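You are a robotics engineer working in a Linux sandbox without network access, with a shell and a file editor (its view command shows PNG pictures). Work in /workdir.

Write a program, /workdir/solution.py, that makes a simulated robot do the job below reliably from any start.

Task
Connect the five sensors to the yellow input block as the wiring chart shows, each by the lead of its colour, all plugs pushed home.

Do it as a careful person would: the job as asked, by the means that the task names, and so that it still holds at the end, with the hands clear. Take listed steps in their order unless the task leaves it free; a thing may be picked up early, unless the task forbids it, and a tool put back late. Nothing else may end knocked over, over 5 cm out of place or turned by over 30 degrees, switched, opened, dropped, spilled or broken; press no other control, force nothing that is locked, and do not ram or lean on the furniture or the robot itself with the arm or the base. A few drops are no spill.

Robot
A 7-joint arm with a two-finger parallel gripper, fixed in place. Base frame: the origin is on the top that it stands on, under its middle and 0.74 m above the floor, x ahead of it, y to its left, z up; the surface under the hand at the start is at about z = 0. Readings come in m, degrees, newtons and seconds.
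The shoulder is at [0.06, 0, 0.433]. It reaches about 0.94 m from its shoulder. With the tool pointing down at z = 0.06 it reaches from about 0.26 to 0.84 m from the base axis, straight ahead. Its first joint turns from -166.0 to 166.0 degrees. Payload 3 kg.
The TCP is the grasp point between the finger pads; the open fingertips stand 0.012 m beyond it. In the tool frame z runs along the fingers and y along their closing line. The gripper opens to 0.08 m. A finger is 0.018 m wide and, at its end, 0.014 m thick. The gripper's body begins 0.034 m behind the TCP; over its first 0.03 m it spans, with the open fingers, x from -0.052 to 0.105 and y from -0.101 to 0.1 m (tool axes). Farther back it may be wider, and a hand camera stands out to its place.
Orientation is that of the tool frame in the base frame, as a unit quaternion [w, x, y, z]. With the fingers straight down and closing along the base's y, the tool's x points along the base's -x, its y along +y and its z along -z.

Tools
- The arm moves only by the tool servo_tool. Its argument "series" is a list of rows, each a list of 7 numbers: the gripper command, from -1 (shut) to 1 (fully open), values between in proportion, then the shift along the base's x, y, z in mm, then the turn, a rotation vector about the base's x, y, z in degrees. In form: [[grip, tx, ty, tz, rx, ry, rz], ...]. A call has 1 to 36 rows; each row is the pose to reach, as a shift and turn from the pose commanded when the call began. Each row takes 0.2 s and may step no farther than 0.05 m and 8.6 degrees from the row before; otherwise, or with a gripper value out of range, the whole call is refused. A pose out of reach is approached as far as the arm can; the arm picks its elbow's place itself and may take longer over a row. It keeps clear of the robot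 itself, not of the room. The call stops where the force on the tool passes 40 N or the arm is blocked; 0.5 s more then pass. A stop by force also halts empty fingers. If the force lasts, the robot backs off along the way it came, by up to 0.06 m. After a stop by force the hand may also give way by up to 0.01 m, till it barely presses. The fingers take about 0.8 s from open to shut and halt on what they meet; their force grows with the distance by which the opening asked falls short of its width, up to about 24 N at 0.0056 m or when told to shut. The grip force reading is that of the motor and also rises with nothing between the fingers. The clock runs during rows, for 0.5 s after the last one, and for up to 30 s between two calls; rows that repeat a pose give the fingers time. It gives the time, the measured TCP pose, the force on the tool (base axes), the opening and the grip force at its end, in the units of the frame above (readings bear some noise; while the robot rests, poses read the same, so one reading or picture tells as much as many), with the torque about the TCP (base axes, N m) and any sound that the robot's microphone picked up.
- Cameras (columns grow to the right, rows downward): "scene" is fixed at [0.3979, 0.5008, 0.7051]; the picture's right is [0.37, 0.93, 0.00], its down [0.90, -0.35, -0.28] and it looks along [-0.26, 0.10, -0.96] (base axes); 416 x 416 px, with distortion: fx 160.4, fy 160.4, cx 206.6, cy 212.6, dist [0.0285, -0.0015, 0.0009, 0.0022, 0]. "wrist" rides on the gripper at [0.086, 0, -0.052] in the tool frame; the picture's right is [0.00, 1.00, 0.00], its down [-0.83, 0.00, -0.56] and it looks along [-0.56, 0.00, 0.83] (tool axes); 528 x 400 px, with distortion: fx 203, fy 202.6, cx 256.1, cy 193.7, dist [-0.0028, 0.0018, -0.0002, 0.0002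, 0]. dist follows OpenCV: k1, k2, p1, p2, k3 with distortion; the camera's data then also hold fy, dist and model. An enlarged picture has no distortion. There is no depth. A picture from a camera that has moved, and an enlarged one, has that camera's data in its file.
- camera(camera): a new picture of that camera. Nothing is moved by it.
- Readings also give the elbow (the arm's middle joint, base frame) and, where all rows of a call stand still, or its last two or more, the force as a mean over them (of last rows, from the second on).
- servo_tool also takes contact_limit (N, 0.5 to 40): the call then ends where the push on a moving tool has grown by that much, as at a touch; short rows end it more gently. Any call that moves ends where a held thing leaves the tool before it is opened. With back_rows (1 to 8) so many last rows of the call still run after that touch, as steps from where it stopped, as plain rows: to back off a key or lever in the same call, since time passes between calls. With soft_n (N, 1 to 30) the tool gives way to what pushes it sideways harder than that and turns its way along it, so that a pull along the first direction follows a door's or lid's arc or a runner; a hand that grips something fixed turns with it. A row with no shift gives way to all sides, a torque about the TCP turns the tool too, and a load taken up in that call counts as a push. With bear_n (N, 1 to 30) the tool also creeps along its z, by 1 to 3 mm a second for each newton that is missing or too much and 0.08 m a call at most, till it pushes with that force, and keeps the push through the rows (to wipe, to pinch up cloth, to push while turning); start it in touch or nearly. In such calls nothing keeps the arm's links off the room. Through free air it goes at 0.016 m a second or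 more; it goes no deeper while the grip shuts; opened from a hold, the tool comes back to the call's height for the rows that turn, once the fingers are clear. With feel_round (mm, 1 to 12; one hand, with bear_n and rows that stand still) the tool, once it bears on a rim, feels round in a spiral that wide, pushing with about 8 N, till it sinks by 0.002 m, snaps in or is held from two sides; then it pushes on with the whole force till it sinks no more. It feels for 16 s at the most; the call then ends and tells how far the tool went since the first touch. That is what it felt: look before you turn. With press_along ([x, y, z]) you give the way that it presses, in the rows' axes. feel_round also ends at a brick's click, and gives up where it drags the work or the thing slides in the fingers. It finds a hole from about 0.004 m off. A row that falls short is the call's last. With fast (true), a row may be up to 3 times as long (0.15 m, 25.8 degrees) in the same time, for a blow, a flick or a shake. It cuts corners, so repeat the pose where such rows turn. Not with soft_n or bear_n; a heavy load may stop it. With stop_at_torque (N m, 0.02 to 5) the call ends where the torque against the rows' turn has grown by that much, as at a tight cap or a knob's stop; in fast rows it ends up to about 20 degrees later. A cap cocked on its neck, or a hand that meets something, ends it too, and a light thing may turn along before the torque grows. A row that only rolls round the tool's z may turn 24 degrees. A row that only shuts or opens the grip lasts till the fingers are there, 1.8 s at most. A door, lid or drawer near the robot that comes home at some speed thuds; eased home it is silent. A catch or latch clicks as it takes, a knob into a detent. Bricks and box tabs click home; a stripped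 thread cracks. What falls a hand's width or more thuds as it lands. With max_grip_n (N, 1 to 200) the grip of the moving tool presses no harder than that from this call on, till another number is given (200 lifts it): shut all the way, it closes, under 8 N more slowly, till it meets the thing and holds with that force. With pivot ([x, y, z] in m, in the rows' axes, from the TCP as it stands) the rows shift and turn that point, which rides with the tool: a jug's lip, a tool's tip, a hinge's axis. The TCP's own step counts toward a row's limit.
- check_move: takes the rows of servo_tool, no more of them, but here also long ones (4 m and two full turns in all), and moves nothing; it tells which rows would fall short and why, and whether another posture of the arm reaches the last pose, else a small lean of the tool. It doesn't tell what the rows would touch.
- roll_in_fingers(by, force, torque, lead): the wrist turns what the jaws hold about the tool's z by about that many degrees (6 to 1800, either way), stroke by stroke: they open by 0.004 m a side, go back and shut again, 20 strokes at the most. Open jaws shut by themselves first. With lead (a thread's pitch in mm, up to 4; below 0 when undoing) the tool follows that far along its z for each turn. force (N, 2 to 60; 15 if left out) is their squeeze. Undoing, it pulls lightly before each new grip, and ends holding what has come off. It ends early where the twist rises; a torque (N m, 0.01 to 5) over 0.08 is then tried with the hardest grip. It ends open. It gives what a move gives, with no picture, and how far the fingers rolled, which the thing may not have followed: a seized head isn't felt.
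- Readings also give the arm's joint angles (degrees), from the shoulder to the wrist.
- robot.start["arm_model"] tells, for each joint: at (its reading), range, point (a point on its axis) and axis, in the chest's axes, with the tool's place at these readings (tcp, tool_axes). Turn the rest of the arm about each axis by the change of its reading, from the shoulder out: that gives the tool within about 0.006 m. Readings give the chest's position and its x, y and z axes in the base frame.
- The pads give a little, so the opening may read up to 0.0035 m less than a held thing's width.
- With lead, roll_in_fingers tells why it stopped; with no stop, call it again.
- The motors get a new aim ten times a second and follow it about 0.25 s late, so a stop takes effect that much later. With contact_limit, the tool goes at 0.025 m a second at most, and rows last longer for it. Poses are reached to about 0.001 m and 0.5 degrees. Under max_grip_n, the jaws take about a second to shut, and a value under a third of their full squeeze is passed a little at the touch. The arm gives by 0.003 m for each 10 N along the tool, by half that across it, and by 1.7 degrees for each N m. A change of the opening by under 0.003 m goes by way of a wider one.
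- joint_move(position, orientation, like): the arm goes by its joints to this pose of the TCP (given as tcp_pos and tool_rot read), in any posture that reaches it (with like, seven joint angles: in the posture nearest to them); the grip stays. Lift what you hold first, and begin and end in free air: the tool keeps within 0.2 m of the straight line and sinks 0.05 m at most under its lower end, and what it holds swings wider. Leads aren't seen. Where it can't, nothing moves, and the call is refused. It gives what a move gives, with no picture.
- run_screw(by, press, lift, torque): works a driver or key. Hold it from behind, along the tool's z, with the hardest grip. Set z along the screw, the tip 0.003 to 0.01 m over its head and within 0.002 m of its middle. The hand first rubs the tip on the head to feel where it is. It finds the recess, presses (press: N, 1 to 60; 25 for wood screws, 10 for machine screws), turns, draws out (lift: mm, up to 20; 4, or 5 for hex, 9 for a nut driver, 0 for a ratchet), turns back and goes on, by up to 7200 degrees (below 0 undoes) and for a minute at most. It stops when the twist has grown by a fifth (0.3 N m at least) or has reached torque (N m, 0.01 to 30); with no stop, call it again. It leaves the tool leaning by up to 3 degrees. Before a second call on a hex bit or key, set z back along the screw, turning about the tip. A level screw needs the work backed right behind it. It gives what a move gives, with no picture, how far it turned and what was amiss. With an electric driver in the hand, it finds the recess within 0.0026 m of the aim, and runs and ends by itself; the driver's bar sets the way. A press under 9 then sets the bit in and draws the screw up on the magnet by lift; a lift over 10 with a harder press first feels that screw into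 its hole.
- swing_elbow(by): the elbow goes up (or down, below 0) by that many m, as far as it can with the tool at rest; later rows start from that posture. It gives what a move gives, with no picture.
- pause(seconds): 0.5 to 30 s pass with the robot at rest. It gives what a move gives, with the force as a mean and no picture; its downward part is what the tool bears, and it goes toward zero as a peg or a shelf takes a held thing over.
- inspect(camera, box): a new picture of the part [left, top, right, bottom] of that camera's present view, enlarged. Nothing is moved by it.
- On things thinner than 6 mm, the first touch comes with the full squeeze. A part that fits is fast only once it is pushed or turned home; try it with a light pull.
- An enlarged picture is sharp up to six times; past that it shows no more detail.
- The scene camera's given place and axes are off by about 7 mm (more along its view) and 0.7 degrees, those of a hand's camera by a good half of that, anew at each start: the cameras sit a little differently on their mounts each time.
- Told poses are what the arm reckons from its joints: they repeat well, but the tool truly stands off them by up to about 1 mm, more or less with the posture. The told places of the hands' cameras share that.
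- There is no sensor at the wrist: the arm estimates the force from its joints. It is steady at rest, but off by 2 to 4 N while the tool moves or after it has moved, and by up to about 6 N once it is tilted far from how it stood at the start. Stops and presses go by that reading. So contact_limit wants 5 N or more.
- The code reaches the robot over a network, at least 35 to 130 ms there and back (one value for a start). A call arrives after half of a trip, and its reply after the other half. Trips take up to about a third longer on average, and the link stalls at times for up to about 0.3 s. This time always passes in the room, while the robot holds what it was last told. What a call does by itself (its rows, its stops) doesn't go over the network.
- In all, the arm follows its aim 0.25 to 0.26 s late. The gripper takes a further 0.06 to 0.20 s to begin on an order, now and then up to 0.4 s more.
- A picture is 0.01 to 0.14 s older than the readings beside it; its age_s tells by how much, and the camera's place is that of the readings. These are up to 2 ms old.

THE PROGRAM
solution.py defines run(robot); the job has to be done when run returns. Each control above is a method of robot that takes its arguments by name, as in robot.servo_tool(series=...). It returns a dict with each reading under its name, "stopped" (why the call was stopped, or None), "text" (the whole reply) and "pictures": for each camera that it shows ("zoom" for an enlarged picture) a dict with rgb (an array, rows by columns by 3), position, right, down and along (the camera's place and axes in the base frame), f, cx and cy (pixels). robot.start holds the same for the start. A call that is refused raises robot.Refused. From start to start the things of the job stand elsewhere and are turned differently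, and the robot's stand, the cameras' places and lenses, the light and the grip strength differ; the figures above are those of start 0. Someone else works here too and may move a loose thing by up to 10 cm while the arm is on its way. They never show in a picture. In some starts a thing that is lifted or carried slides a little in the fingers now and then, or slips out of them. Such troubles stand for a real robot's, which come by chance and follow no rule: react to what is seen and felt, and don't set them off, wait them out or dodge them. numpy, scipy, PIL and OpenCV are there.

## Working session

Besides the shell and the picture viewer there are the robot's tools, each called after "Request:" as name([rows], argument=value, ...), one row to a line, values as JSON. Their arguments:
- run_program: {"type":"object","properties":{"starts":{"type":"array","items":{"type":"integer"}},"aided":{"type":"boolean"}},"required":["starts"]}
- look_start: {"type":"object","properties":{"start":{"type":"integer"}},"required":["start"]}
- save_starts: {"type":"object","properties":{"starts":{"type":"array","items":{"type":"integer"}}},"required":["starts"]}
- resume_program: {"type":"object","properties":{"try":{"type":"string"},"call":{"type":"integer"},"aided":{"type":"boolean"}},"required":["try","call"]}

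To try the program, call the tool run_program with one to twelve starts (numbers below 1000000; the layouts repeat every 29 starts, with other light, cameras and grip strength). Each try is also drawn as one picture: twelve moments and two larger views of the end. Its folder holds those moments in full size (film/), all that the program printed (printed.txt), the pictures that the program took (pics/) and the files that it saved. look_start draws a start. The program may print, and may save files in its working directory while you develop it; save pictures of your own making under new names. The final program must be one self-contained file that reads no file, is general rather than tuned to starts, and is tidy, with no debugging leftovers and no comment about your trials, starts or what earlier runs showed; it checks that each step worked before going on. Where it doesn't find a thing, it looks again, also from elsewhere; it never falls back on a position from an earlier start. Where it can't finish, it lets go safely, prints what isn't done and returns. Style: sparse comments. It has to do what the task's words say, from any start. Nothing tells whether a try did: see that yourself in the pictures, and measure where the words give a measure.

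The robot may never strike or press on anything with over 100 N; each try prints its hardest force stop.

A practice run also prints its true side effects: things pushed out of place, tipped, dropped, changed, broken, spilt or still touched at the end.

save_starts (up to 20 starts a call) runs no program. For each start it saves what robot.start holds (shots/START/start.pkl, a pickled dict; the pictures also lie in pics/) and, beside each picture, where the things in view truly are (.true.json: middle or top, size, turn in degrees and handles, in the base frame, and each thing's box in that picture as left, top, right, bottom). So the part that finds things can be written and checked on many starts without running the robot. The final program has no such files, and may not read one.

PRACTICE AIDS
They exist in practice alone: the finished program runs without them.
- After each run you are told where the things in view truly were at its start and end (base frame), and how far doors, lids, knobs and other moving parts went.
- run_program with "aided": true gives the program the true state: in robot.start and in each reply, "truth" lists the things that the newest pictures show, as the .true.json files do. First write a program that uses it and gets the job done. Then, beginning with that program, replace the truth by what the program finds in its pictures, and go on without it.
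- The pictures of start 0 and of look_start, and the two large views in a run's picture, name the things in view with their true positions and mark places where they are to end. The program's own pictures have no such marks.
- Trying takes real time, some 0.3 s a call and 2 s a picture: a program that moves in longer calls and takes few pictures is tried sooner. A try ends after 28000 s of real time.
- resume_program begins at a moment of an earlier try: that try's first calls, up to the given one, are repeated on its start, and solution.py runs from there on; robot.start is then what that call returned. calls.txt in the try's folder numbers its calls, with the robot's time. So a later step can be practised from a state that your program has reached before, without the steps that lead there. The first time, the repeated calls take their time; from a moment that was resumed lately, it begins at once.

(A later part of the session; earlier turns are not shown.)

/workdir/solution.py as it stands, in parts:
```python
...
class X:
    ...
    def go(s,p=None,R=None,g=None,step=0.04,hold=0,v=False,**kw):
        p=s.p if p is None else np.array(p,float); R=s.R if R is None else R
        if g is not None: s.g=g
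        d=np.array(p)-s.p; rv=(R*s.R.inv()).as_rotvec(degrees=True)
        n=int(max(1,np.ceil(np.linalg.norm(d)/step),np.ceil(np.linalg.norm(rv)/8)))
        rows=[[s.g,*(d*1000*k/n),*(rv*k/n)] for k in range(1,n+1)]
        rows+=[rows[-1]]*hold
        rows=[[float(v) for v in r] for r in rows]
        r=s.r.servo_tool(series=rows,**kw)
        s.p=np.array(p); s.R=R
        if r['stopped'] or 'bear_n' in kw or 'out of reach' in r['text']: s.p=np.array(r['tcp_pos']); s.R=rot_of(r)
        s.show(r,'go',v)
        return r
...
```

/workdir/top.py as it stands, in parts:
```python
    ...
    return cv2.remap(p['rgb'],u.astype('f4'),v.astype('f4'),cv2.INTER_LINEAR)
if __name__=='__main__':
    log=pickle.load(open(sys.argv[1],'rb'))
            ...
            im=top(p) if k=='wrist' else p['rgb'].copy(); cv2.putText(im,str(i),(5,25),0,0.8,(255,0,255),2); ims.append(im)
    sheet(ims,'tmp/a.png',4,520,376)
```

```bash
cd /workdir && python3 - <<'E'
import pickle,numpy as np,json,cv2
L=pickle.load(open('runs/005_start5/log.pkl','rb'))
for i in (3,4):
    print(L[i].keys())
    for k,p in L[i]['pictures'].items(): print(k,{a:b for a,b in p.items() if a!='rgb'})
print(L[4]['text'])
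import collections
D=collections.defaultdict(list)
for s in range(29):
    st=pickle.load(open(f'shots/{s}/start.pkl','rb'))
    p=st['pictures']['wrist']; T=json.load(open(f'shots/{s}/pics/000_wrist.true.json'))['things']
    hsv=cv2.cvtColor(p['rgb'].astype('f4')/255,cv2.COLOR_RGB2HSV)
    g=(hsv[...,0]>110)&(hsv[...,0]<185)&(hsv[...,1]>0.2); g[250:]=0
    row=''
    if g.sum()>500: row+=f"table {np.round(np.median(hsv[g],0),2)} "
    seen=set()
    for t in T:
        if 'plug' in t['name'] and t['name'] not in seen:
            d=np.array(t['centre'])-p['position']; w=d@p['along']
            u=p['cx']+p['f']*d@p['right']/w; v=p['cy']+p['f']*d@p['down']/w
            if 5<u<523 and 5<v<250:
                a=hsv[int(v)-3:int(v)+4,int(u)-3:int(u)+4].reshape(-1,3)
                k=a[:,2] if 'white' in t['name'] else a[:,1]*a[:,2]
                b=np.median(a[np.argsort(-k)[:5]],0); seen.add(t['name'])
                row+=f"{t['name'][0]}({b[0]:.0f},{b[1]:.2f},{b[2]:.2f}) "
    print(s,row)
E
```

```text
dict_keys(['stopped', 'text', 'taken', 'truth', 'pictures'])
wrist {'position': array([ 0.4702, -0.0517,  0.1606]), 'right': array([-1.e+00,  9.e-04,  3.e-03]), 'down': array([0.003 , 0.4317, 0.902 ]), 'along': array([-5.000e-04,  9.021e-01, -4.317e-01]), 'f': 203.0, 'cx': 256.1, 'cy': 193.7, 'fy': 202.6, 'dist': array([-0.0028,  0.0018, -0.0002,  0.0002,  0.    ]), 'model': 'radial', 'age_s': 0.111}
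dict_keys(['stopped', 'text', '2.99 times; it has an f, cx and cy of its own', 'truth', 'pictures'])
zoom {'position': array([ 0.4702, -0.0516,  0.1607]), 'right': array([-1.    ,  0.0011,  0.0031]), 'down': array([0.0032, 0.4317, 0.902 ]), 'along': array([-4.000e-04,  9.021e-01, -4.317e-01]), 'f': 607.7, 'cx': 81.5, 'cy': 184.9, 'age_s': 0.104}
2.99 times; it has an f, cx and cy of its own
0 table [165.     0.31   0.49] y(54,0.58,0.88) w(189,0.07,1.00) o(28,0.54,0.94) 
1 table [163.08   0.26   0.53] r(359,0.55,0.64) y(49,0.72,0.80) b(222,0.63,0.67) w(218,0.04,0.87) o(23,0.69,0.78) 
2 table [166.36   0.3    0.54] r(1,0.65,0.69) b(221,0.69,0.79) w(208,0.06,0.92) 
3 table [142.11   0.23   0.6 ] r(3,0.67,0.90) b(220,0.65,0.85) w(45,0.03,1.00) o(25,0.81,0.98) 
4 table [144.     0.22   0.58] r(4,0.67,0.82) y(49,0.67,0.94) w(30,0.02,0.96) o(26,0.65,0.95) 
5 table [148.33   0.22   0.62] r(2,0.54,0.96) y(47,0.72,0.92) b(220,0.57,0.83) w(60,0.01,1.00) o(24,0.74,0.94) 
6 table [143.08   0.25   0.46] r(5,0.58,0.73) y(49,0.63,0.87) w(60,0.04,0.89) o(26,0.68,0.88) 
7 table [165.65   0.29   0.69] r(2,0.64,0.94) b(219,0.68,0.98) w(0,0.00,1.00) o(30,0.74,1.00) 
8 table [153.53   0.26   0.49] r(3,0.67,0.69) y(54,0.50,0.55) b(219,0.67,0.75) w(90,0.01,0.85) o(26,0.76,0.79) 
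9 table [152.     0.23   0.74] r(3,0.65,1.00) b(218,0.63,0.99) w(0,0.00,1.00) o(32,0.69,1.00) 
10 table [155.62   0.25   0.51] r(2,0.61,0.68) b(221,0.58,0.72) w(240,0.01,0.89) o(23,0.68,0.89) 
11 table [148.24   0.24   0.59] r(3,0.63,0.75) y(49,0.74,0.85) b(220,0.59,0.79) w(72,0.02,0.89) o(25,0.77,0.87) 
12 table [139.29   0.22   0.49] r(4,0.61,0.65) y(46,0.66,0.81) b(220,0.57,0.55) w(49,0.05,0.90) o(24,0.67,0.91) 
13 table [156.92   0.26   0.67] 
14 table [166.5    0.27   0.62] r(1,0.67,0.72) b(222,0.63,0.87) w(207,0.02,1.00) o(25,0.75,0.88) 
15 table [148.33   0.25   0.53] r(2,0.60,0.71) b(221,0.57,0.74) w(60,0.02,0.93) o(25,0.71,0.90) 
16 table [153.75   0.23   0.53] r(1,0.55,0.77) y(48,0.66,0.87) b(222,0.56,0.84) w(300,0.00,0.93) o(23,0.71,0.85) 
17 table [148.89   0.23   0.51] r(3,0.62,0.75) y(46,0.75,0.84) b(220,0.67,0.64) w(13,0.04,0.90) o(24,0.80,0.90) 
18 table [133.33   0.21   0.55] r(5,0.74,0.86) y(46,0.75,0.91) b(220,0.59,0.84) w(24,0.06,0.95) o(25,0.76,0.95) 
19 table [132.35   0.23   0.58] r(4,0.65,0.86) b(219,0.61,0.75) w(38,0.10,0.97) o(25,0.82,0.89) 
20 table [159.31   0.24   0.49] r(1,0.54,0.72) y(47,0.63,0.76) b(221,0.59,0.75) w(240,0.00,0.82) o(24,0.63,0.82) 
21 table [157.06   0.28   0.41] r(1,0.56,0.60) y(51,0.74,0.57) b(220,0.59,0.62) w(189,0.04,0.75) o(24,0.67,0.73) 
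22 table [158.05   0.28   0.53] r(2,0.61,0.64) y(50,0.65,0.82) b(221,0.62,0.73) w(185,0.05,0.90) o(25,0.67,0.89) 
23 table [151.58   0.25   0.61] r(3,0.64,0.84) b(219,0.65,0.81) w(105,0.01,0.98) o(26,0.79,0.91) 
24 table [138.     0.23   0.49] r(4,0.66,0.68) b(221,0.57,0.65) w(43,0.06,0.92) o(24,0.77,0.85) 
25 table [168.     0.29   0.49] r(1,0.65,0.56) b(221,0.72,0.59) w(211,0.09,0.92) o(25,0.75,0.78) 
26 table [161.82   0.26   0.53] r(359,0.55,0.73) y(51,0.66,0.82) b(222,0.62,0.69) w(198,0.04,0.92) o(24,0.68,0.89) 
27 table [147.1    0.26   0.47] r(3,0.66,0.62) b(221,0.61,0.60) w(72,0.02,0.77) 
28 table [146.47   0.26   0.52] r(3,0.58,0.75) b(220,0.56,0.73) w(90,0.04,0.94) o(24,0.76,0.81) 
```

```bash
cd /workdir && df -h . | tail -1; ls runs/005_start5/pics | head -20; head -12 runs/005_start5/calls.txt; python3 -c "import cv2,scipy,numpy;print(cv2.__version__,scipy.__version__,numpy.__version__)"; python3 - <<'E'
import pickle,cv2,numpy as np,glob
L=pickle.load(open('runs/005_start5/log.pkl','rb'))
a=L[3]['pictures']['wrist']['rgb']
for f in sorted(glob.glob('runs/005_start5/pics/*wrist.png'))[:3]:
    print(f,np.abs(cv2.imread(f)[...,::-1].astype(int)-a).mean())
L=pickle.load(open('runs/012_start5/log.pkl','rb'))
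print(L[20]['text']); print([ (r['stopped'],r.get('heard')) for r in L if r['stopped'] or r.get('heard')])
E
```

```text
/dev/vda        252G  1.6G   80G   2% /
000_scene.json
000_scene.png
000_wrist.json
000_wrist.png
005_wrist.json
005_wrist.png
006_zoom.json
006_zoom.png
007_zoom.json
007_zoom.png
008_zoom.json
008_zoom.png
010_wrist.json
010_wrist.png
011_zoom.json
011_zoom.png
012_zoom.json
012_zoom.png
014_wrist.json
014_wrist.png
1 1.8 s servo_tool
2 4.0 s servo_tool
3 5.7 s servo_tool
4 5.8 s camera
5 5.8 s inspect
6 5.9 s inspect
7 6.0 s inspect
8 7.3 s servo_tool
9 7.4 s camera
10 7.5 s inspect
11 7.5 s inspect
12 9.1 s servo_tool
4.12.0 1.16.1 2.3.5
runs/005_start5/pics/000_wrist.png 68.42957386363636
runs/005_start5/pics/005_wrist.png 0.0
runs/005_start5/pics/010_wrist.png 41.903535353535354
time: 27.3
tcp_pos: [0.6591, -0.0186, 0.013]
tool_rot: [0.001, -0.574, 0.819, -0.001]
contact_force: [0.1, 0.9, 0.4]
mean force: [0.16, 0.92, 0.38]
wrist_torque: [-0.15, 0.03, 0.18]
opening: 0.0024
grip_force: 38.5
joint angles: [16.6, 56.2, -16.0, 104.7, 34.5, 23.9, -94.6]
elbow: [0.3598, 0.0661, 0.5432]
joints allow a turn about the tool's z of: [230.0, -170.0]
chest position: [0.0, -0.0001, 0.4328]
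chest axes: [[1.0, 0.0, 0.0], [0.0, 1.0, 0.0], [0.0, 0.0, 1.0]]
[(None, 'snap'), (None, 'snap'), (None, 'snap'), (None, 'snap'), (None, 'snap'), (None, 'snap'), (None, 'snap')]
```

```bash
cd /workdir && python3 - <<'E'
import pickle,numpy as np
from scipy.spatial.transform import Rotation as Rot
for s in range(0,29,2):
    st=pickle.load(open(f'shots/{s}/start.pkl','rb')); p=st['pictures']['wrist']
    w,x,y,z=st['tool_rot']; R=Rot.from_quat([x,y,z,w]).as_matrix()
    a=R.T@p['along']
    print(s,np.round(R.T@(p['position']-np.array(st['tcp_pos']))*1000,1),np.round(np.degrees(np.arctan2(-a[0],a[2])),1),np.round(R.T@p['right'],3),p['f'],p['cx'],p['cy'])
E
```

```text
0 [ 85.2  -0.4 -51.6] 34.1 [-0.003  1.     0.   ] 203.0 256.1 193.7
2 [ 86.2  -0.8 -51.6] 34.2 [-0.001  1.    -0.   ] 203.0 256.1 193.7
4 [ 87.4  -0.4 -51.8] 34.2 [0.    1.    0.001] 203.0 256.1 193.7
6 [ 86.9   1.2 -51.5] 34.2 [-0.001  1.     0.001] 203.0 256.1 193.7
8 [ 85.3  -0.7 -51.5] 34.1 [-0.001  1.    -0.   ] 203.0 256.1 193.7
10 [ 85.9  -0.9 -51.5] 34.3 [-0.     1.     0.002] 203.0 256.1 193.7
12 [ 86.2  -1.1 -51.7] 34.2 [-0.001  1.    -0.   ] 203.0 256.1 193.7
14 [ 86.9   1.  -51.9] 34.2 [-0.001  1.    -0.002] 203.0 256.1 193.7
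16 [ 86.5   1.  -51.4] 34.2 [0.001 1.    0.001] 203.0 256.1 193.7
18 [ 87.2   1.4 -51.4] 34.3 [0. 1. 0.] 203.0 256.1 193.7
20 [ 86.1  -1.5 -51.4] 34.2 [0.001 1.    0.001] 203.0 256.1 193.7
22 [ 85.5   0.9 -51.4] 34.2 [0.002 1.    0.001] 203.0 256.1 193.7
24 [ 86.3  -1.2 -51. ] 34.1 [0.    1.    0.001] 203.0 256.1 193.7
26 [ 85.8   1.2 -51.5] 34.2 [0.    1.    0.001] 203.0 256.1 193.7
28 [ 85.4   0.3 -51.6] 34.4 [ 0.001  1.    -0.001] 203.0 256.1 193.7
```

```bash
cd /workdir && python3 - <<'E'
import pickle,numpy as np
from scipy.spatial.transform import Rotation as Rot
for run in ('005','007','012'):
    L=pickle.load(open(f'runs/{run}_start5/log.pkl','rb'))
    last=None;n=0
    for r in L:
        if 'tcp_pos' in r: last=r
        elif 'wrist' in r['pictures'] and last and n<5:
            n+=1
            p=r['pictures']['wrist']; w,x,y,z=last['tool_rot']; R=Rot.from_quat([x,y,z,w]).as_matrix(); a=R.T@p['along']
            print(run,last['tcp_pos'],np.round(R.T@(p['position']-np.array(last['tcp_pos']))*1000,1),np.round(np.degrees(np.arctan2(-a[0],a[2])),1),np.round(R.T@p['right'],3))
st=pickle.load(open(f'shots/5/start.pkl','rb')); p=st['pictures']['wrist']
w,x,y,z=st['tool_rot']; R=Rot.from_quat([x,y,z,w]).as_matrix()
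print(np.round(R.T@(p['position']-np.array(st['tcp_pos']))*1000,1))
E
```

```text
005 [0.4705, 0.0498, 0.1592] [ 87.    0.2 -52.3] 34.2 [-0.001  1.    -0.001]
005 [0.3793, 0.1298, 0.1001] [ 87.6  -0.1 -52.3] 34.3 [-0.001  1.    -0.001]
005 [0.56, 0.1301, 0.0999] [ 87.1  -0.5 -52. ] 34.2 [0.    1.    0.002]
005 [0.4697, 0.17, 0.1599] [ 87.1   0.  -51.7] 34.2 [-0.001  1.     0.001]
005 [0.329, 0.1693, 0.2002] [ 86.5  -1.1 -51.6] 34.2 [ 0.001  1.    -0.001]
007 [0.542, 0.1666, 0.0529] [ 87.3   0.2 -51.5] 34.3 [-0.001  1.    -0.   ]
007 [0.5426, 0.174, 0.0528] [ 87.3   0.4 -51.6] 34.3 [-0.002  1.    -0.   ]
007 [0.5406, 0.1791, 0.0532] [ 87.5   0.1 -51.7] 34.3 [ 0.  1. -0.]
007 [0.5408, 0.1846, 0.053] [ 87.1   0.5 -51.8] 34.2 [-0.  1. -0.]
007 [0.5408, 0.1847, 0.053] [ 87.1   0.4 -51.8] 34.2 [ 0.  1. -0.]
012 [0.4597, -0.0601, 0.2999] [ 87.2   0.4 -51.8] 34.3 [-0.003  1.    -0.001]
012 [0.46, -0.0605, 0.3] [ 87.    0.3 -51.7] 34.2 [-0.002  1.     0.001]
012 [0.4599, -0.0604, 0.3002] [ 87.1  -0.1 -52.2] 34.1 [-0.001  1.    -0.   ]
012 [0.4598, -0.0599, 0.3] [ 87.    0.1 -51.6] 34.2 [-0.001  1.     0.   ]
012 [0.4597, -0.0606, 0.3003] [ 87.    0.3 -51.5] 34.2 [-0.001  1.     0.   ]
[ 86.4  -0.9 -51.6]
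```

```bash
mkdir -p /workdir/src && cd /workdir && cat > src/a_base.py <<'E'
"""Wire five sensors to an input block as the chart behind them shows."""
import itertools
from dataclasses import dataclass, field

import cv2
import numpy as np
from scipy import ndimage
from scipy.optimize import least_squares, linear_sum_assignment, minimize
from scipy.spatial.transform import Rotation

UP = np.array([0.0, 0.0, 1.0])
SHOULDER = np.array([0.06, 0.0])

# Sizes of the parts, in m.
BLOCK = (0.182, 0.050, 0.075)
SOCKET_Z = 0.045
SENSOR_PITCH, INPUT_PITCH = 0.045, 0.035
BODY_LENGTH, BODY_RADIUS = 0.028, 0.006
PIN_LENGTH, BOOT_LENGTH = 0.010, 0.010
CABLE_LENGTH, CABLE_RADIUS = 0.375, 0.002

COLOURS = ('red', 'orange', 'yellow', 'blue', 'white')
HUES = {'red': (-18, 13.5), 'orange': (13.5, 39), 'yellow': (39, 70), 'blue': (203, 245)}


class Stuck(Exception):
    """The job cannot go on."""


def heading(yaw):
    return np.array([np.cos(np.radians(yaw)), np.sin(np.radians(yaw)), 0.0])


def bearing(vector):
    return float(np.degrees(np.arctan2(vector[1], vector[0])))


def wrap(angle):
    return (angle + 180.0) % 360.0 - 180.0


def attitude(yaw, tilt=0.0, roll=0.0):
    """Fingers down, the camera facing along yaw; tilt leans the hand back, roll to its right."""
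    return Rotation.from_euler('ZXY', [yaw, roll, -tilt], degrees=True) * Rotation.from_quat([0, 1, 0, 0])


def told_rotation(reply):
    w, x, y, z = reply['tool_rot']
    return Rotation.from_quat([x, y, z, w])


class Arm:
    """Moves the tool to places given as a position and (yaw, tilt, roll)."""

    def __init__(self, robot):
        self.robot = robot
        self.grip = 1.0
        self.angles = np.zeros(3)
        self.sounds = []
        self._read(robot.start)
        self._adopt()

    def _read(self, reply):
        self.reply = reply
        self.tcp = np.array(reply['tcp_pos'], float)
        self.rotation = told_rotation(reply)
        self.opening = reply['opening']
        self.force = np.array(reply['contact_force'], float)
        if reply.get('heard'):
            self.sounds.append(str(reply['heard']))

    def _adopt(self):
        """Take the measured pose as the commanded one."""
        yaw, roll, tilt = (self.rotation * Rotation.from_quat([0, 1, 0, 0]).inv()).as_euler('ZXY', degrees=True)
        self.aim = self.tcp.copy()
        self.angles = np.array([self.branch(yaw, self.tcp), -tilt, roll])

    @staticmethod
    def branch(yaw, position):
        """The equal yaw that lies in the wrist's range at this position."""
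        middle = bearing(position[:2] - SHOULDER) + 45.0
        return middle + wrap(yaw - middle)

    def _poses(self, places, step, turn=8.0):
        here, angles, poses = self.aim, self.angles, []
        for position, wanted in places:
            position = np.array(position, float)
            target = angles if wanted is None else np.array([self.branch(wanted[0], position), *wanted[1:]], float)
            count = int(max(1, np.ceil(np.linalg.norm(position - here) / step),
                            np.ceil(np.linalg.norm(target - angles) / turn)))
            poses += [(here + (position - here) * k / count, angles + (target - angles) * k / count)
                      for k in range(1, count + 1)]
            here, angles = position, target
        return poses

    def _rows(self, poses):
        back = attitude(*self.angles).inv()
        return [[self.grip, *map(float, (p - self.aim) * 1000),
                 *map(float, (attitude(*a) * back).as_rotvec(degrees=True))] for p, a in poses]

    def follow(self, places, step=0.045, opening=None, hold=0, pressing=False, **options):
        """Go through the places; tells whether the last was reached without a stop."""
        if opening is not None:
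            self.grip = float(np.clip(opening / 0.04 - 1, -1, 1))
        poses = self._poses(places, step)
        poses += poses[-1:] * hold
        while poses:
            count = 1
            while count < min(36, len(poses)) and np.linalg.norm(poses[count][1] - self.angles) < 160:
                count += 1
            part, poses = poses[:count], poses[count:]
            self._read(self.robot.servo_tool(series=self._rows(part), **options))
            self.aim, self.angles = part[-1]
            off = np.linalg.norm(self.tcp - self.aim)
            askew = np.degrees((self.rotation * attitude(*self.angles).inv()).magnitude())
            short = 'out of reach' in self.reply['text'] or (not pressing and (off > 0.006 or askew > 4))
            if self.reply['stopped'] or short or 'bear_n' in options:
                self._adopt()
                return not (self.reply['stopped'] or short)
        return True

    def move(self, position, angles=None, **options):
        return self.follow([(position, angles)], **options)

    def shift(self, offset, **options):
        return self.move(self.aim + offset, **options)

    def set_opening(self, opening):
        self.move(self.aim, opening=opening, pressing=True)

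    def reaches(self, places):
        poses = self._poses(places, step=0.5, turn=60.0)
        return not short_rows(self.robot.check_move(series=self._rows(poses)))

    def repose(self, position, angles):
        """Go to a place by the joints, into a posture with the elbow up and the wrist unwound."""
        azimuth = bearing(np.array(position[:2]) - SHOULDER)
        like = [azimuth, 10, 0, 140, 0, 30, azimuth - self.branch(angles[0], np.array(position))]
        x, y, z, w = attitude(*angles).as_quat()
        try:
            self._read(self.robot.joint_move(position=[float(c) for c in position],
                                             orientation=[float(c) for c in (w, x, y, z)],
                                             like=[float(c) for c in like]))
        except self.robot.Refused:
            return False
        self._adopt()
        return not self.reply['stopped']


def short_rows(reply):
    return 'would fall short' in reply


class View:
    """A picture without distortion, and the camera's pose corrected by the mount's error."""

    def __init__(self, picture, mount_error):
        self.rgb = np.ascontiguousarray(picture['rgb'])
        self.told = np.array(picture['position'], float), np.array([picture[k] for k in ('right', 'down', 'along')])
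        self.f, self.centre = picture['f'], np.array([picture['cx'], picture['cy']])
        self.correct(mount_error)

    def correct(self, error):
        position, axes = self.told
        self.position = position + error[:3] @ axes
        self.axes = Rotation.from_rotvec(error[3:]).as_matrix() @ axes

    def project(self, points):
        local = (np.asarray(points) - self.position) @ self.axes.T
        return self.centre + self.f * local[..., :2] / np.maximum(local[..., 2:], 1e-3)

    def rays(self, pixels):
        flat = (np.asarray(pixels, float) - self.centre) / self.f
        return np.concatenate([flat, np.ones_like(flat[..., :1])], -1) @ self.axes

    def on_plane(self, pixels, normal, point):
        rays = self.rays(pixels)
        return self.position + rays * (((point - self.position) @ normal) / (rays @ normal))[..., None]

    def sample(self, points):
        """Colours at a grid of points, and which of them are in the picture."""
        pixels = self.project(points).astype(np.float32)
        height, width = self.rgb.shape[:2]
        seen = (pixels >= 0).all(-1) & (pixels[..., 0] <= width - 1) & (pixels[..., 1] <= height - 1)
        pixels = np.clip(pixels, -2, 4000)
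        colours = cv2.remap(self.rgb, pixels[..., 0], pixels[..., 1], cv2.INTER_LINEAR, borderMode=cv2.BORDER_REPLICATE)
        return colours.astype(np.float32) / 255, seen


class Eye:
    """The wrist camera."""

    def __init__(self, arm):
        self.arm = arm
        picture = arm.robot.start['pictures']['wrist']
        self.size = np.array(picture['rgb'].shape[1::-1])
        self.f, self.centre = picture['f'], np.array([picture['cx'], picture['cy']])
        self.mount = arm.rotation.inv().apply(np.array(picture['position']) - arm.tcp)
        self.axes = arm.rotation.inv().apply(np.array([picture[k] for k in ('right', 'down', 'along')]))
        self.error = np.zeros(6)
        self.gain = np.ones(3, np.float32)

    def tool_place(self, camera, angles):
        """Where the TCP must be for the camera to be at this point."""
        return np.array(camera) - attitude(*angles).apply(self.mount), angles

    def look(self, points=None):
        """A picture enlarged to hold these points, or the whole view."""
        low, high = np.zeros(2), self.size.astype(float)
        if points is not None:
            local = (self.arm.rotation.inv().apply(np.reshape(points, (-1, 3)) - self.arm.tcp) - self.mount) @ self.axes.T
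            pixels = np.clip(self.centre + self.f * local[:, :2] / np.maximum(local[:, 2:], 1e-3), low, high)
            half = self.size * max((np.ptp(pixels, axis=0) / self.size).max(), 1 / 6) / 2
            middle = np.clip((pixels.min(0) + pixels.max(0)) / 2, half, self.size - half)
            low, high = middle - half, middle + half
        box = [int(round(c)) for c in (*low, *high)]
        return View(self.arm.robot.inspect(camera='wrist', box=box)['pictures']['zoom'], self.error)


def to_hsv(rgb):
    hsv = cv2.cvtColor(np.clip(rgb, 0, None).astype(np.float32), cv2.COLOR_RGB2HSV)
    return np.where(hsv[..., 0] > 320, hsv[..., 0] - 360, hsv[..., 0]), hsv[..., 1], hsv[..., 2]


def has_hue(rgb, colour, saturation=0.42):
    hue, sat, value = to_hsv(rgb)
    return (hue >= HUES[colour][0]) & (hue < HUES[colour][1]) & (sat > saturation) & (value > 0.2)


def is_green(rgb):
    hue, sat, value = to_hsv(rgb)
    return (hue > 105) & (hue < 190) & (sat > 0.12) & (value > 0.12)


E
cat > src/b_rig.py <<'E'
class Frame:
    """Coordinates at the rig: u along its face to the right, d out from the face, z up."""

    def __init__(self, origin, yaw):
        self.origin, self.yaw = np.array([origin[0], origin[1], 0.0]), yaw
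        self.axes = np.array([heading(yaw - 90), -heading(yaw), UP])

    def point(self, u, d, z):
        return self.origin + np.stack(np.broadcast_arrays(u, d, z), -1) @ self.axes

    def local(self, points):
        return (np.asarray(points) - self.origin) @ self.axes.T

    def box(self, u, d, z):
        return np.array([self.point(*corner) for corner in itertools.product(u, d, z)])


def block_outline(view, frame):
    length, depth, height = BLOCK
    corners = view.project(frame.box((-length / 2, length / 2), (-depth / 2, depth / 2), (0.005, height)))
    return cv2.convexHull(corners.astype(np.float32))


def find_block(view):
    """The frame of the yellow block's face if the block is wholly in the picture, else None."""
    rgb = view.rgb.astype(np.float32) / 255
    mask = cv2.morphologyEx(has_hue(rgb, 'yellow').astype(np.uint8), cv2.MORPH_CLOSE, np.ones((3, 3)))
    mask = cv2.morphologyEx(ndimage.binary_fill_holes(mask).astype(np.uint8), cv2.MORPH_OPEN, np.ones((5, 5)))
    best, best_overlap = None, 0.8
    for contour in cv2.findContours(mask, cv2.RETR_EXTERNAL, cv2.CHAIN_APPROX_NONE)[0]:
        if cv2.contourArea(contour) < 400 or (view.rays(contour[:, 0])[:, 2] > -0.2).any():
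            continue
        hull = cv2.convexHull(contour.astype(np.float32))
        area = cv2.contourArea(hull)

        def misfit(x):
            outline = block_outline(view, Frame(x[:2] / 1000, x[2]))
            common = cv2.intersectConvexConvex(outline, hull)[0]
            return 1 - common / (area + cv2.contourArea(outline) - common)

        spread = view.on_plane(contour[:, 0], UP, UP * 0.05)[:, :2]
        long_side = np.linalg.svd(spread - spread.mean(0), full_matrices=False)[2][0]
        first = np.array([*spread.mean(0) * 1000, bearing(long_side) + 90])
        fit = minimize(misfit, first, method='Nelder-Mead',
                       options={'initial_simplex': np.vstack([first, first + 8 * np.eye(3)]), 'xatol': 0.1})
        if 1 - fit.fun > best_overlap:
            best, best_overlap = fit.x, 1 - fit.fun
    if best is None:
        return None
    # The sockets face the open bench; the chart stands behind.
    sides = [Frame(best[:2] / 1000 - heading(yaw)[:2] * BLOCK[1] / 2, yaw) for yaw in (best[2], best[2] + 180)]
    u, d = np.meshgrid(np.arange(-0.3, 0.05, 0.005), np.arange(0.03, 0.2, 0.005))
    green = []
    for side in sides:
        colours, seen = view.sample(side.point(u, d, 0))
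        green.append((is_green(colours) & seen).mean())
    return sides[int(np.argmax(green))] if max(green) > max(0.4, 1.5 * min(green)) else None


def ring_response(view, frame, u, z, cell):
    """How much each point of a grid on the face looks like the middle of a socket."""
    colours, seen = view.sample(frame.point(u, 0, z))
    radius = np.hypot(*np.mgrid[-0.005:0.00501:cell, -0.005:0.00501:cell])
    ring = np.exp(-0.5 * ((radius - 0.0032) / 0.0004) ** 2)
    disk = (radius < 0.0029).astype(float)
    response = 0
    for image, pattern in ((colours.min(-1), ring), (colours.max(-1), -disk)):
        pattern = ((pattern - pattern.mean()) / np.linalg.norm(pattern - pattern.mean())).astype(np.float32)
        image = np.log(image + 0.05)
        mean = cv2.blur(image, pattern.shape)
        spread = np.sqrt(np.maximum(cv2.blur(image * image, pattern.shape) - mean * mean, 0) + 0.05 ** 2)
        response = response + cv2.filter2D(image, -1, pattern) / (spread * len(pattern))
    return np.where(seen, response, 0)


def peak_offset(values):
    curve = values[0] - 2 * values[1] + values[2]
    return float(np.clip((values[0] - values[2]) / (2 * curve), -0.5, 0.5)) if curve < 0 else 0.0


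def find_sockets(view, frame, middle, pitch, slack):
    """Pixels of the five sockets in a row that is expected about this u, or None."""
    cell = 0.00025
    us = np.arange(middle - 2 * pitch - slack - 0.012, middle + 2 * pitch + slack + 0.012, cell)
    zs = np.arange(SOCKET_Z - 0.022, SOCKET_Z + 0.022, cell)
    response = ring_response(view, frame, *np.meshgrid(us, zs), cell)
    near = ndimage.maximum_filter(response, 9)
    steps = np.arange(-2, 3)
    rows, columns = np.meshgrid(np.arange(36, len(zs) - 36, 2),
                                np.flatnonzero(np.abs(us - middle) <= slack)[::2], indexing='ij')
    best = (0, None, None)
    for scale, slope in itertools.product(np.arange(0.94, 1.061, 0.012), np.arange(-0.06, 0.061, 0.012)):
        r = rows[..., None] + np.round(steps * pitch * slope / cell).astype(int)
        c = columns[..., None] + np.round(steps * pitch * scale / cell).astype(int)
        score = near[r, c].mean(-1) + near[r, c].min(-1)
        at = np.unravel_index(score.argmax(), score.shape)
        if score[at] > best[0]:
            best = (score[at], r[at], c[at])
    if best[0] < 0.8:
        return None
    found = []
    for r, c in zip(*best[1:]):
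        dr, dc = np.unravel_index(response[r - 5:r + 6, c - 5:c + 6].argmax(), (11, 11))
        r, c = r + dr - 5, c + dc - 5
        found.append(frame.point(us[c] + cell * peak_offset(response[r, c - 1:c + 2]), 0,
                                 zs[r] + cell * peak_offset(response[r - 1:r + 2, c])))
    return view.project(np.array(found))


def socket_row(x):
    """Five sockets from (x, y, z, yaw, pitch) of their row."""
    return x[:3] + np.arange(-2, 3)[:, None] * x[4] * heading(x[3] - 90)


def adjust(rows, sightings):
    """Fit both socket rows and the camera mount's error to all sightings."""
    prior = np.concatenate([np.ravel(rows), np.zeros(6)])
    trust = np.array([0.05, 0.05, 0.003, 5, 0.0005] * 2 + [0.003] * 3 + [0.007] * 3)
    prior[[2, 7, 4, 9]] = SOCKET_Z, SOCKET_Z, SENSOR_PITCH, INPUT_PITCH

    def residuals(step):
        x = prior + step * trust
        misses = [step]
        for view, row, pixels in sightings:
            view.correct(x[10:])
            sockets = socket_row(x[5 * row:5 * row + 5])
            reach = np.linalg.norm(sockets - view.position, axis=1, keepdims=True)
            misses.append(((view.project(sockets) - pixels) * reach / view.f).ravel() / 0.0003)
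        return np.concatenate(misses)

    fit = least_squares(residuals, np.zeros(16), loss='soft_l1', f_scale=2.0)
    x = prior + fit.x * trust
    return x[:10].reshape(2, 5), x[10:], float(np.sqrt(np.mean(residuals(fit.x)[16:] ** 2)) * 0.0003)


@dataclass
class Rig:
    frame: Frame
    sockets: np.ndarray  # the five sensors' from the left, then the five inputs'
    fronts: list  # a square-on view of each row


def search_block(arm, eye):
    arm.move([*arm.aim[:2], max(arm.aim[2], 0.40)], opening=0.08)
    azimuths = (35, 0, 70, -35, -70, 105, -105)
    for radius, azimuth in itertools.product((0.47, 0.36), azimuths):
        arm.move(heading(azimuth) * radius + UP * 0.42, (azimuth, -10, 0))
        frame = find_block(eye.look())
        if frame is not None:
            return frame
    raise Stuck('the input block was not found')


def survey(arm, eye):
    """Find the sockets and, by seeing them from several sides, the camera mount's error."""
    frame = search_block(arm, eye)
    rows = np.array([[*frame.point(u, 0, SOCKET_Z), frame.yaw, pitch]
                     for u, pitch in ((-0.24, SENSOR_PITCH), (0.0, INPUT_PITCH))])
    arm.follow([(frame.point(-0.05, 0.16, 0.38), (frame.yaw, 10, 0))])
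    sightings, fronts = [], [None, None]
    # row, the camera's offset along it, distance and height, the hand's turn and tilt
    stations = [(1, -0.02, 0.24, 0.15, 0, 28), (0, 0.05, 0.26, 0.15, 0, 28), (0, 0.16, 0.20, 0.17, 40, 10),
                (0, 0.03, 0.17, 0.16, -15, 0), (1, -0.14, 0.17, 0.17, -45, 5), (1, 0.0, 0.15, 0.16, 0, 0),
                (1, 0.10, 0.19, 0.17, 35, 10)]
    spares = [(row, 0.0, d, z, 0, 20) for d, z in ((0.22, 0.16), (0.28, 0.19)) for row in (1, 0)]
    for number, (row, along, d, z, turn, tilt) in enumerate(stations + spares):
        counts = [sum(s[1] == k for s in sightings) for k in (0, 1)]
        if number >= len(stations) and counts[row] >= 3:
            continue
        own = Frame(rows[row, :2], rows[row, 3])
        slack = 0.010 if counts[row] else 0.035
        arm.move(*eye.tool_place(own.point(along, d, z), (own.yaw + turn, tilt, 0)))
        half = 2 * rows[row, 4] + slack + 0.01
        view = eye.look(own.box((-half, half), (0,), (0.02, 0.08)))
        pixels = find_sockets(view, own, 0.0, rows[row, 4], slack)
        if pixels is None:
            continue
        sightings.append((view, row, pixels))
        if fronts[row] is None:
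            fronts[row] = view
        if counts[0] == 0 and row == 1:
            rows, eye.error, spread = adjust(rows, sightings)
            rows[0, :4] = *Frame(rows[1, :2], rows[1, 3]).point(-0.24, 0, SOCKET_Z), rows[1, 3]
        else:
            rows, eye.error, spread = adjust(rows, sightings)
    if min(sum(s[1] == k for s in sightings) for k in (0, 1)) < 2 or spread > 0.0015:
        raise Stuck('the sockets were not found')
    sockets = np.vstack([socket_row(row) for row in rows])
    return Rig(Frame(sockets[[4, 5]].mean(0), bearing(sockets[-1] - sockets[0]) + 90), sockets, fronts)


E
cat > src/dev.py <<'E'


# ---- development only ----
import pickle as _pickle, time as _time, traceback as _tb
class _Rec:
    def __init__(s, robot):
        s._r = robot; s.start = robot.start; s.Refused = robot.Refused; s.log = [('start', {}, s._strip(robot.start), 0)]
    def _strip(s, r):
        r = dict(r); r['pictures'] = {k: {a: b for a, b in p.items() if a != 'rgb'} for k, p in r.get('pictures', {}).items()}
        return r
    def __getattr__(s, name):
        def call(**kw):
            try:
                r = getattr(s._r, name)(**kw)
            except s.Refused as e:
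                s.log.append((name, kw, str(e), _time.time())); raise
            s.log.append((name, kw, s._strip(r), _time.time()))
            return r
        return call
_run = run
_notes = []
def note(*a):
    _notes.append('%d %s' % (len(_rec.log) - 1, ' '.join(str(x) for x in a)))
def run(robot):
    global _rec
    _rec = _Rec(robot)
    try:
        _run(_rec)
    except Exception:
        print(_tb.format_exc()[-900:])
    _pickle.dump(_rec.log, open('log.pkl', 'wb'))
    open('notes.txt', 'w').write('\n'.join(_notes) + '\n')
E
cat > src/z_collect.py <<'E'
def run(robot):
    arm = Arm(robot); eye = Eye(arm)
    rig = survey(arm, eye)
    f = rig.frame
    print(np.round(f.origin*1000,1), round(f.yaw,2), np.round(f.local(rig.sockets[[0,4,5,9]])*1000,1).tolist(), np.round(eye.error*1000,1))
    arm.move(*eye.tool_place(f.point(0, 0.20, 0.34), (f.yaw, 35, 0)))
    eye.look(f.box((-0.25,0.25),(-0.12,),(0.05,0.28)))
    arm.move(*eye.tool_place(f.point(0, 0.17, 0.38), (f.yaw, -20, 0)))
    eye.look(f.box((-0.36,0.04),(0.0,0.38),(0,)))
    eye.look(f.box((-0.04,0.36),(0.0,0.38),(0,)))
    print(robot.check_move(series=[[1,0,0,-50,0,0,0]]), robot.check_move(series=[[1,0,0,-50,0,0,0],[1,900,0,0,0,0,0]]))
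E
cat src/a_base.py src/b_rig.py src/z_collect.py src/dev.py > solution.py && python3 - <<'E'
import solution as S, pickle, numpy as np
for s in range(29):
    st=pickle.load(open(f'shots/{s}/start.pkl','rb'))
    v=S.View(st['pictures']['wrist'],np.zeros(6))
    f=S.find_block(v)
    print(s, None if f is None else (np.round(f.origin[:2]*1000).tolist(), round(S.wrap(f.yaw),1)),end='; ')
print((S.attitude(30,12,7)*(S.Rotation.from_euler('z',30,degrees=True)*S.Rotation.from_euler('x',7,degrees=True)*S.Rotation.from_euler('y',-12,degrees=True)*S.Rotation.from_quat([0,1,0,0])).inv()).magnitude())
E
```

```text
0 None; 1 ([334.0, 548.0], np.float64(135.1)); 2 None; 3 ([574.0, 209.0], np.float64(89.5)); 4 ([664.0, 192.0], np.float64(90.5)); 5 ([577.0, 197.0], np.float64(90.0)); 6 ([655.0, 149.0], np.float64(90.1)); 7 ([581.0, 203.0], np.float64(90.4)); 8 ([582.0, 201.0], np.float64(90.4)); 9 None; 10 ([576.0, 200.0], np.float64(89.7)); 11 ([334.0, 547.0], np.float64(134.9)); 12 ([595.0, 198.0], np.float64(91.1)); 13 None; 14 ([675.0, 152.0], np.float64(89.5)); 15 ([578.0, 152.0], np.float64(90.4)); 16 ([333.0, 554.0], np.float64(134.9)); 17 ([673.0, 153.0], np.float64(88.6)); 18 ([629.0, 192.0], np.float64(90.1)); 19 ([575.0, 217.0], np.float64(89.9)); 20 ([341.0, 545.0], np.float64(134.2)); 21 ([335.0, 543.0], np.float64(134.6)); 22 ([341.0, 548.0], np.float64(134.5)); 23 ([623.0, 209.0], np.float64(89.7)); 24 ([628.0, 202.0], np.float64(90.0)); 25 ([628.0, 103.0], np.float64(89.1)); 26 ([676.0, 111.0], np.float64(89.3)); 27 ([579.0, 204.0], np.float64(90.0)); 28 ([626.0, 203.0], np.float64(90.0)); 0.0
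```

Request:
run_program(starts=[5,21])

```text
start 5: the program ran to its end; ended at 22 s after 25 calls; force stops 0; side effects: none; picture: runs/013_start5/film.png
truly, at the start (base frame, m): red lead middle [0.562, -0.023, 0.002]; red plug middle [0.53, 0.088, 0.006], turned 7.0 degrees; red plug middle [0.572, 0.093, 0.006], turned 2.0 degrees; yellow lead middle [0.246, -0.081, 0.002]; yellow plug middle [0.271, 0.031, 0.006], turned -23.0 degrees; yellow plug middle [0.31, 0.015, 0.006], turned -23.0 degrees; blue lead middle [0.64, 0.023, 0.002]; blue plug middle [0.664, 0.137, 0.006], turned -24.0 degrees; blue plug middle [0.702, 0.12, 0.006], turned -24.0 degrees; white lead middle [0.448, 0.012, 0.002]; white plug middle [0.443, 0.128, 0.006], turned -8.0 degrees; white plug middle [0.485, 0.122, 0.006], turned -8.0 degrees; orange lead middle [0.393, -0.054, 0.002]; orange plug middle [0.354, 0.055, 0.006], turned 9.0 degrees; orange plug middle [0.395, 0.061, 0.006], turned 9.0 degrees; wiring chart middle [0.45, 0.332, 0.145], turned 0.0 degrees
truly, at the end (base frame, m): red lead middle [0.562, -0.023, 0.002]; red plug middle [0.53, 0.088, 0.006], turned 7.0 degrees; red plug middle [0.572, 0.093, 0.006], turned 2.0 degrees; yellow lead middle [0.246, -0.081, 0.002]; yellow plug middle [0.271, 0.031, 0.006], turned -23.0 degrees; yellow plug middle [0.31, 0.015, 0.006], turned -23.0 degrees; blue lead middle [0.64, 0.023, 0.002]; blue plug middle [0.664, 0.137, 0.006], turned -24.0 degrees; blue plug middle [0.702, 0.12, 0.006], turned -24.0 degrees; white lead middle [0.448, 0.012, 0.002]; white plug middle [0.443, 0.128, 0.006], turned -8.0 degrees; white plug middle [0.485, 0.122, 0.006], turned -8.0 degrees; orange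 lead middle [0.393, -0.054, 0.002]; orange plug middle [0.354, 0.055, 0.006], turned 9.0 degrees; orange plug middle [0.395, 0.061, 0.006], turned 9.0 degrees; wiring chart middle [0.45, 0.332, 0.145], turned 0.0 degrees
[465.1 200.2   0. ] 89.91 [[-221.3, 0.1, 42.4], [-40.0, -0.3, 42.4], [40.0, 0.3, 42.7], [180.4, 0.1, 42.7]] [ 2.9 -0.6  1.8 -1.2  4.8 -0.8]
{'stopped': None, 'text': 'every row is in reach', 'every row is in reach': '', 'pictures': {}} {'stopped': None, 'text': 'would fall short: row 2 (row 2: the arm is stretched; short by 0.516 m and 0.0 degrees; no clear posture reaches the last pose from here)', 'would fall short': 'row 2 (row 2: the arm is stretched; short by 0.516 m and 0.0 degrees; no clear posture reaches the last pose from here)', 'pictures': {}}

start 21: the program ran to its end; ended at 24 s after 25 calls; force stops 0; side effects: none; picture: runs/013_start21/film.png
truly, at the start (base frame, m): red lead middle [0.431, 0.36, 0.002]; red plug middle [0.345, 0.438, 0.006], turned 37.0 degrees; red plug middle [0.378, 0.463, 0.006], turned 37.0 degrees; yellow lead middle [0.287, 0.195, 0.002]; yellow plug middle [0.187, 0.256, 0.006], turned 53.0 degrees; yellow plug middle [0.209, 0.276, 0.006], turned 55.0 degrees; blue lead middle [0.514, 0.421, 0.002]; blue plug middle [0.444, 0.513, 0.006], turned 27.0 degrees; blue plug middle [0.482, 0.532, 0.006], turned 27.0 degrees; white lead middle [0.374, 0.32, 0.002]; white plug middle [0.277, 0.384, 0.006], turned 46.0 degrees; white plug middle [0.306, 0.414, 0.006], turned 46.0 degrees; orange lead middle [0.299, 0.234, 0.006]; orange plug middle [0.239, 0.322, 0.007], turned -133.0 degrees; orange plug middle [0.249, 0.338, 0.006], turned -159.0 degrees; wiring chart middle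 [0.155, 0.553, 0.145], turned 45.0 degrees
truly, at the end (base frame, m): red lead middle [0.431, 0.36, 0.002]; red plug middle [0.345, 0.438, 0.006], turned 37.0 degrees; red plug middle [0.378, 0.463, 0.006], turned 37.0 degrees; yellow lead middle [0.287, 0.195, 0.002]; yellow plug middle [0.187, 0.256, 0.006], turned 53.0 degrees; yellow plug middle [0.209, 0.276, 0.006], turned 55.0 degrees; blue lead middle [0.514, 0.421, 0.002]; blue plug middle [0.444, 0.513, 0.006], turned 27.0 degrees; blue plug middle [0.482, 0.532, 0.006], turned 27.0 degrees; white lead middle [0.374, 0.32, 0.002]; white plug middle [0.277, 0.384, 0.006], turned 46.0 degrees; white plug middle [0.306, 0.414, 0.006], turned 46.0 degrees; orange lead middle [0.299, 0.234, 0.006]; orange plug middle [0.239, 0.322, 0.007], turned -133.0 degrees; orange plug middle [0.249, 0.338, 0.006], turned -159.0 degrees; wiring chart middle [0.155, 0.553, 0.145], turned 45.0 degrees
[260.4 470.7   0. ] 134.8 [[-220.5, -0.0, 44.9], [-39.5, 0.4, 44.9], [39.5, -0.4, 44.5], [180.1, -0.0, 44.5]] [ 4.3  0.3  1.2  4.2 -5.3 -3. ]
{'stopped': None, 'text': 'every row is in reach', 'every row is in reach': '', 'pictures': {}} {'stopped': None, 'text': 'would fall short: row 2 (row 2: the arm is stretched; short by 0.453 m and 0.0 degrees; no clear posture reaches the last pose from here)', 'would fall short': 'row 2 (row 2: the arm is stretched; short by 0.453 m and 0.0 degrees; no clear posture reaches the last pose from here)', 'pictures': {}}
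```

```bash
cd /workdir; ls runs
```

```text
002_start1
004_start5
005_start5
006_start5
007_start5
008_start5
009_start5
010_start5
011_start5
012_start5
013_start21
013_start5
```

```bash
cd /workdir && cat > replay.py <<'E'
import pickle,cv2,numpy as np,importlib,sys
class End(BaseException): pass
def load(run):
    L=pickle.load(open(f'runs/{run}/log.pkl','rb'))
    return L
def withpics(run,L,i):
    r=L[i][2]
    if isinstance(r,str): return r
    r=dict(r); pics={}
    for k,p in r['pictures'].items():
        p=dict(p); n=0 if i==0 else i+1
        p['rgb']=cv2.imread(f'runs/{run}/pics/{n:03d}_{k}.png')[...,::-1].copy(); pics[k]=p
    r['pictures']=pics
    return r
class Replay:
    class Refused(Exception): pass
    def __init__(s,run,stop=None):
        s.run=run; s.L=load(run); s.i=0; s.start=withpics(run,s.L,0); s.stop=stop
    def __getattr__(s,name):
        def call(**kw):
            s.i+=1
            if s.i>=len(s.L) or (s.stop and s.i>s.stop): raise End()
            if s.L[s.i][0]!=name: print('diverged at',s.i,name,s.L[s.i][0]); raise End()
            r=withpics(s.run,s.L,s.i)
            if isinstance(r,str): raise s.Refused(r)
            return r
        return call
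def pics(run):
    L=load(run)
    return [(i,withpics(run,L,i)['pictures']['zoom']) for i in range(len(L)) if L[i][0]=='inspect']
def sheet(ims,path='tmp/a.png',n=4,w=None,h=None):
    w=w or max(a.shape[1] for a in ims); h=h or max(a.shape[0] for a in ims)
    out=[]
    for a in ims:
        if a.dtype!=np.uint8: a=(np.clip(a,0,1)*255).astype(np.uint8)
        if a.ndim==2: a=np.dstack([a]*3)
        k=min(w/a.shape[1],h/a.shape[0])
        if k<1: a=cv2.resize(a,None,fx=k,fy=k,interpolation=cv2.INTER_AREA)
        im=np.zeros((h,w,3),np.uint8); a=a[:h,:w]; im[:a.shape[0],:a.shape[1]]=a; out.append(im)
    n=min(n,len(out))
    while len(out)%n: out.append(out[0]*0)
    cv2.imwrite(path,np.vstack([np.hstack(out[i:i+n]) for i in range(0,len(out),n)])[...,::-1])
def label(im,t):
    im=np.ascontiguousarray(im); cv2.putText(im,str(t),(5,25),0,0.8,(255,0,255) if im.dtype==np.uint8 else (1,0,1),2); return im
if __name__=='__main__':
    P=pics(sys.argv[1]); a,b=(int(sys.argv[2]),int(sys.argv[3])) if len(sys.argv)>3 else (0,10000)
    sheet([label(p['rgb'][::-1,::-1],i) for i,p in P if a<=i<=b],w=396,h=300,n=5)
E
python3 replay.py 013_start21; python3 - <<'E'
import solution as S, numpy as np
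from replay import *
for run in ('013_start5','013_start21'):
    R=Replay(run); arm=S.Arm(R); eye=S.Eye(arm)
    old=S.adjust; keep={}
    def adj(rows,s):
        keep['s']=s; keep['o']=old(rows,s); return keep['o']
    S.adjust=adj
    rig=S.survey(arm,eye); S.adjust=old
    rows,err,sp=keep['o']; print(run,np.round(rows*[1000,1000,1000,1,1000],2),sp)
    for v,row,px in keep['s']:
        so=S.socket_row(rows[row]); d=np.linalg.norm(so-v.position,axis=1,keepdims=True)
        print(row,round(v.f),np.round(((v.project(so)-px)*d/v.f*1000).T,2).tolist())
    L=R.L
    for i in range(len(L)):
        if L[i][0]=='inspect':
            p=L[i][2]['pictures']['zoom']; r=L[i-1][2] if 'tcp_pos' in L[i-1][2] else r
            Rt=S.told_rotation(r)
            print(np.round((p['position']-np.array(r['tcp_pos'])-Rt.apply([0.0865,0,-0.0517]))*1000,1),round(L[i][3]-L[i-1][3],2),end=' ')
    print()
E
```

```text
[ WARN:0@0.008] global loadsave.cpp:275 findDecoder imread_('runs/013_start21/pics/004_zoom.png'): can't open/read file: check file path/integrity
Traceback (most recent call last):
  File "/workdir/replay.py", line 46, in <module>
    P=pics(sys.argv[1]); a,b=(int(sys.argv[2]),int(sys.argv[3])) if len(sys.argv)>3 else (0,10000)
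  File "/workdir/replay.py", line 30, in pics
    return [(i,withpics(run,L,i)['pictures']['zoom']) for i in range(len(L)) if L[i][0]=='inspect']
               ~~~~~~~~^^^^^^^^^
  File "/workdir/replay.py", line 12, in withpics
    p['rgb']=cv2.imread(f'runs/{run}/pics/{n:03d}_{k}.png')[...,::-1].copy(); pics[k]=p
             ~~~~~~~~~~~~~~~~~~~~~~~~~~~~~~~~~~~~~~~~~~~~~~^^^^^^^^^^
TypeError: 'NoneType' object is not subscriptable
[ WARN:0@0.210] global loadsave.cpp:275 findDecoder imread_('runs/013_start5/pics/004_zoom.png'): can't open/read file: check file path/integrity
Traceback (most recent call last):
  File "<stdin>", line 9, in <module>
  File "/workdir/solution.py", line 390, in survey
    frame = search_block(arm, eye)
  File "/workdir/solution.py", line 382, in search_block
    frame = find_block(eye.look())
                       ~~~~~~~~^^
  File "/workdir/solution.py", line 217, in look
    return View(self.arm.robot.inspect(camera='wrist', box=box)['pictures']['zoom'], self.error)
                ~~~~~~~~~~~~~~~~~~~~~~^^^^^^^^^^^^^^^^^^^^^^^^^
  File "/workdir/replay.py", line 24, in call
    r=withpics(s.run,s.L,s.i)
  File "/workdir/replay.py", line 12, in withpics
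    p['rgb']=cv2.imread(f'runs/{run}/pics/{n:03d}_{k}.png')[...,::-1].copy(); pics[k]=p
             ~~~~~~~~~~~~~~~~~~~~~~~~~~~~~~~~~~~~~~~~~~~~~~^^^^^^^^^^
TypeError: 'NoneType' object is not subscriptable
```

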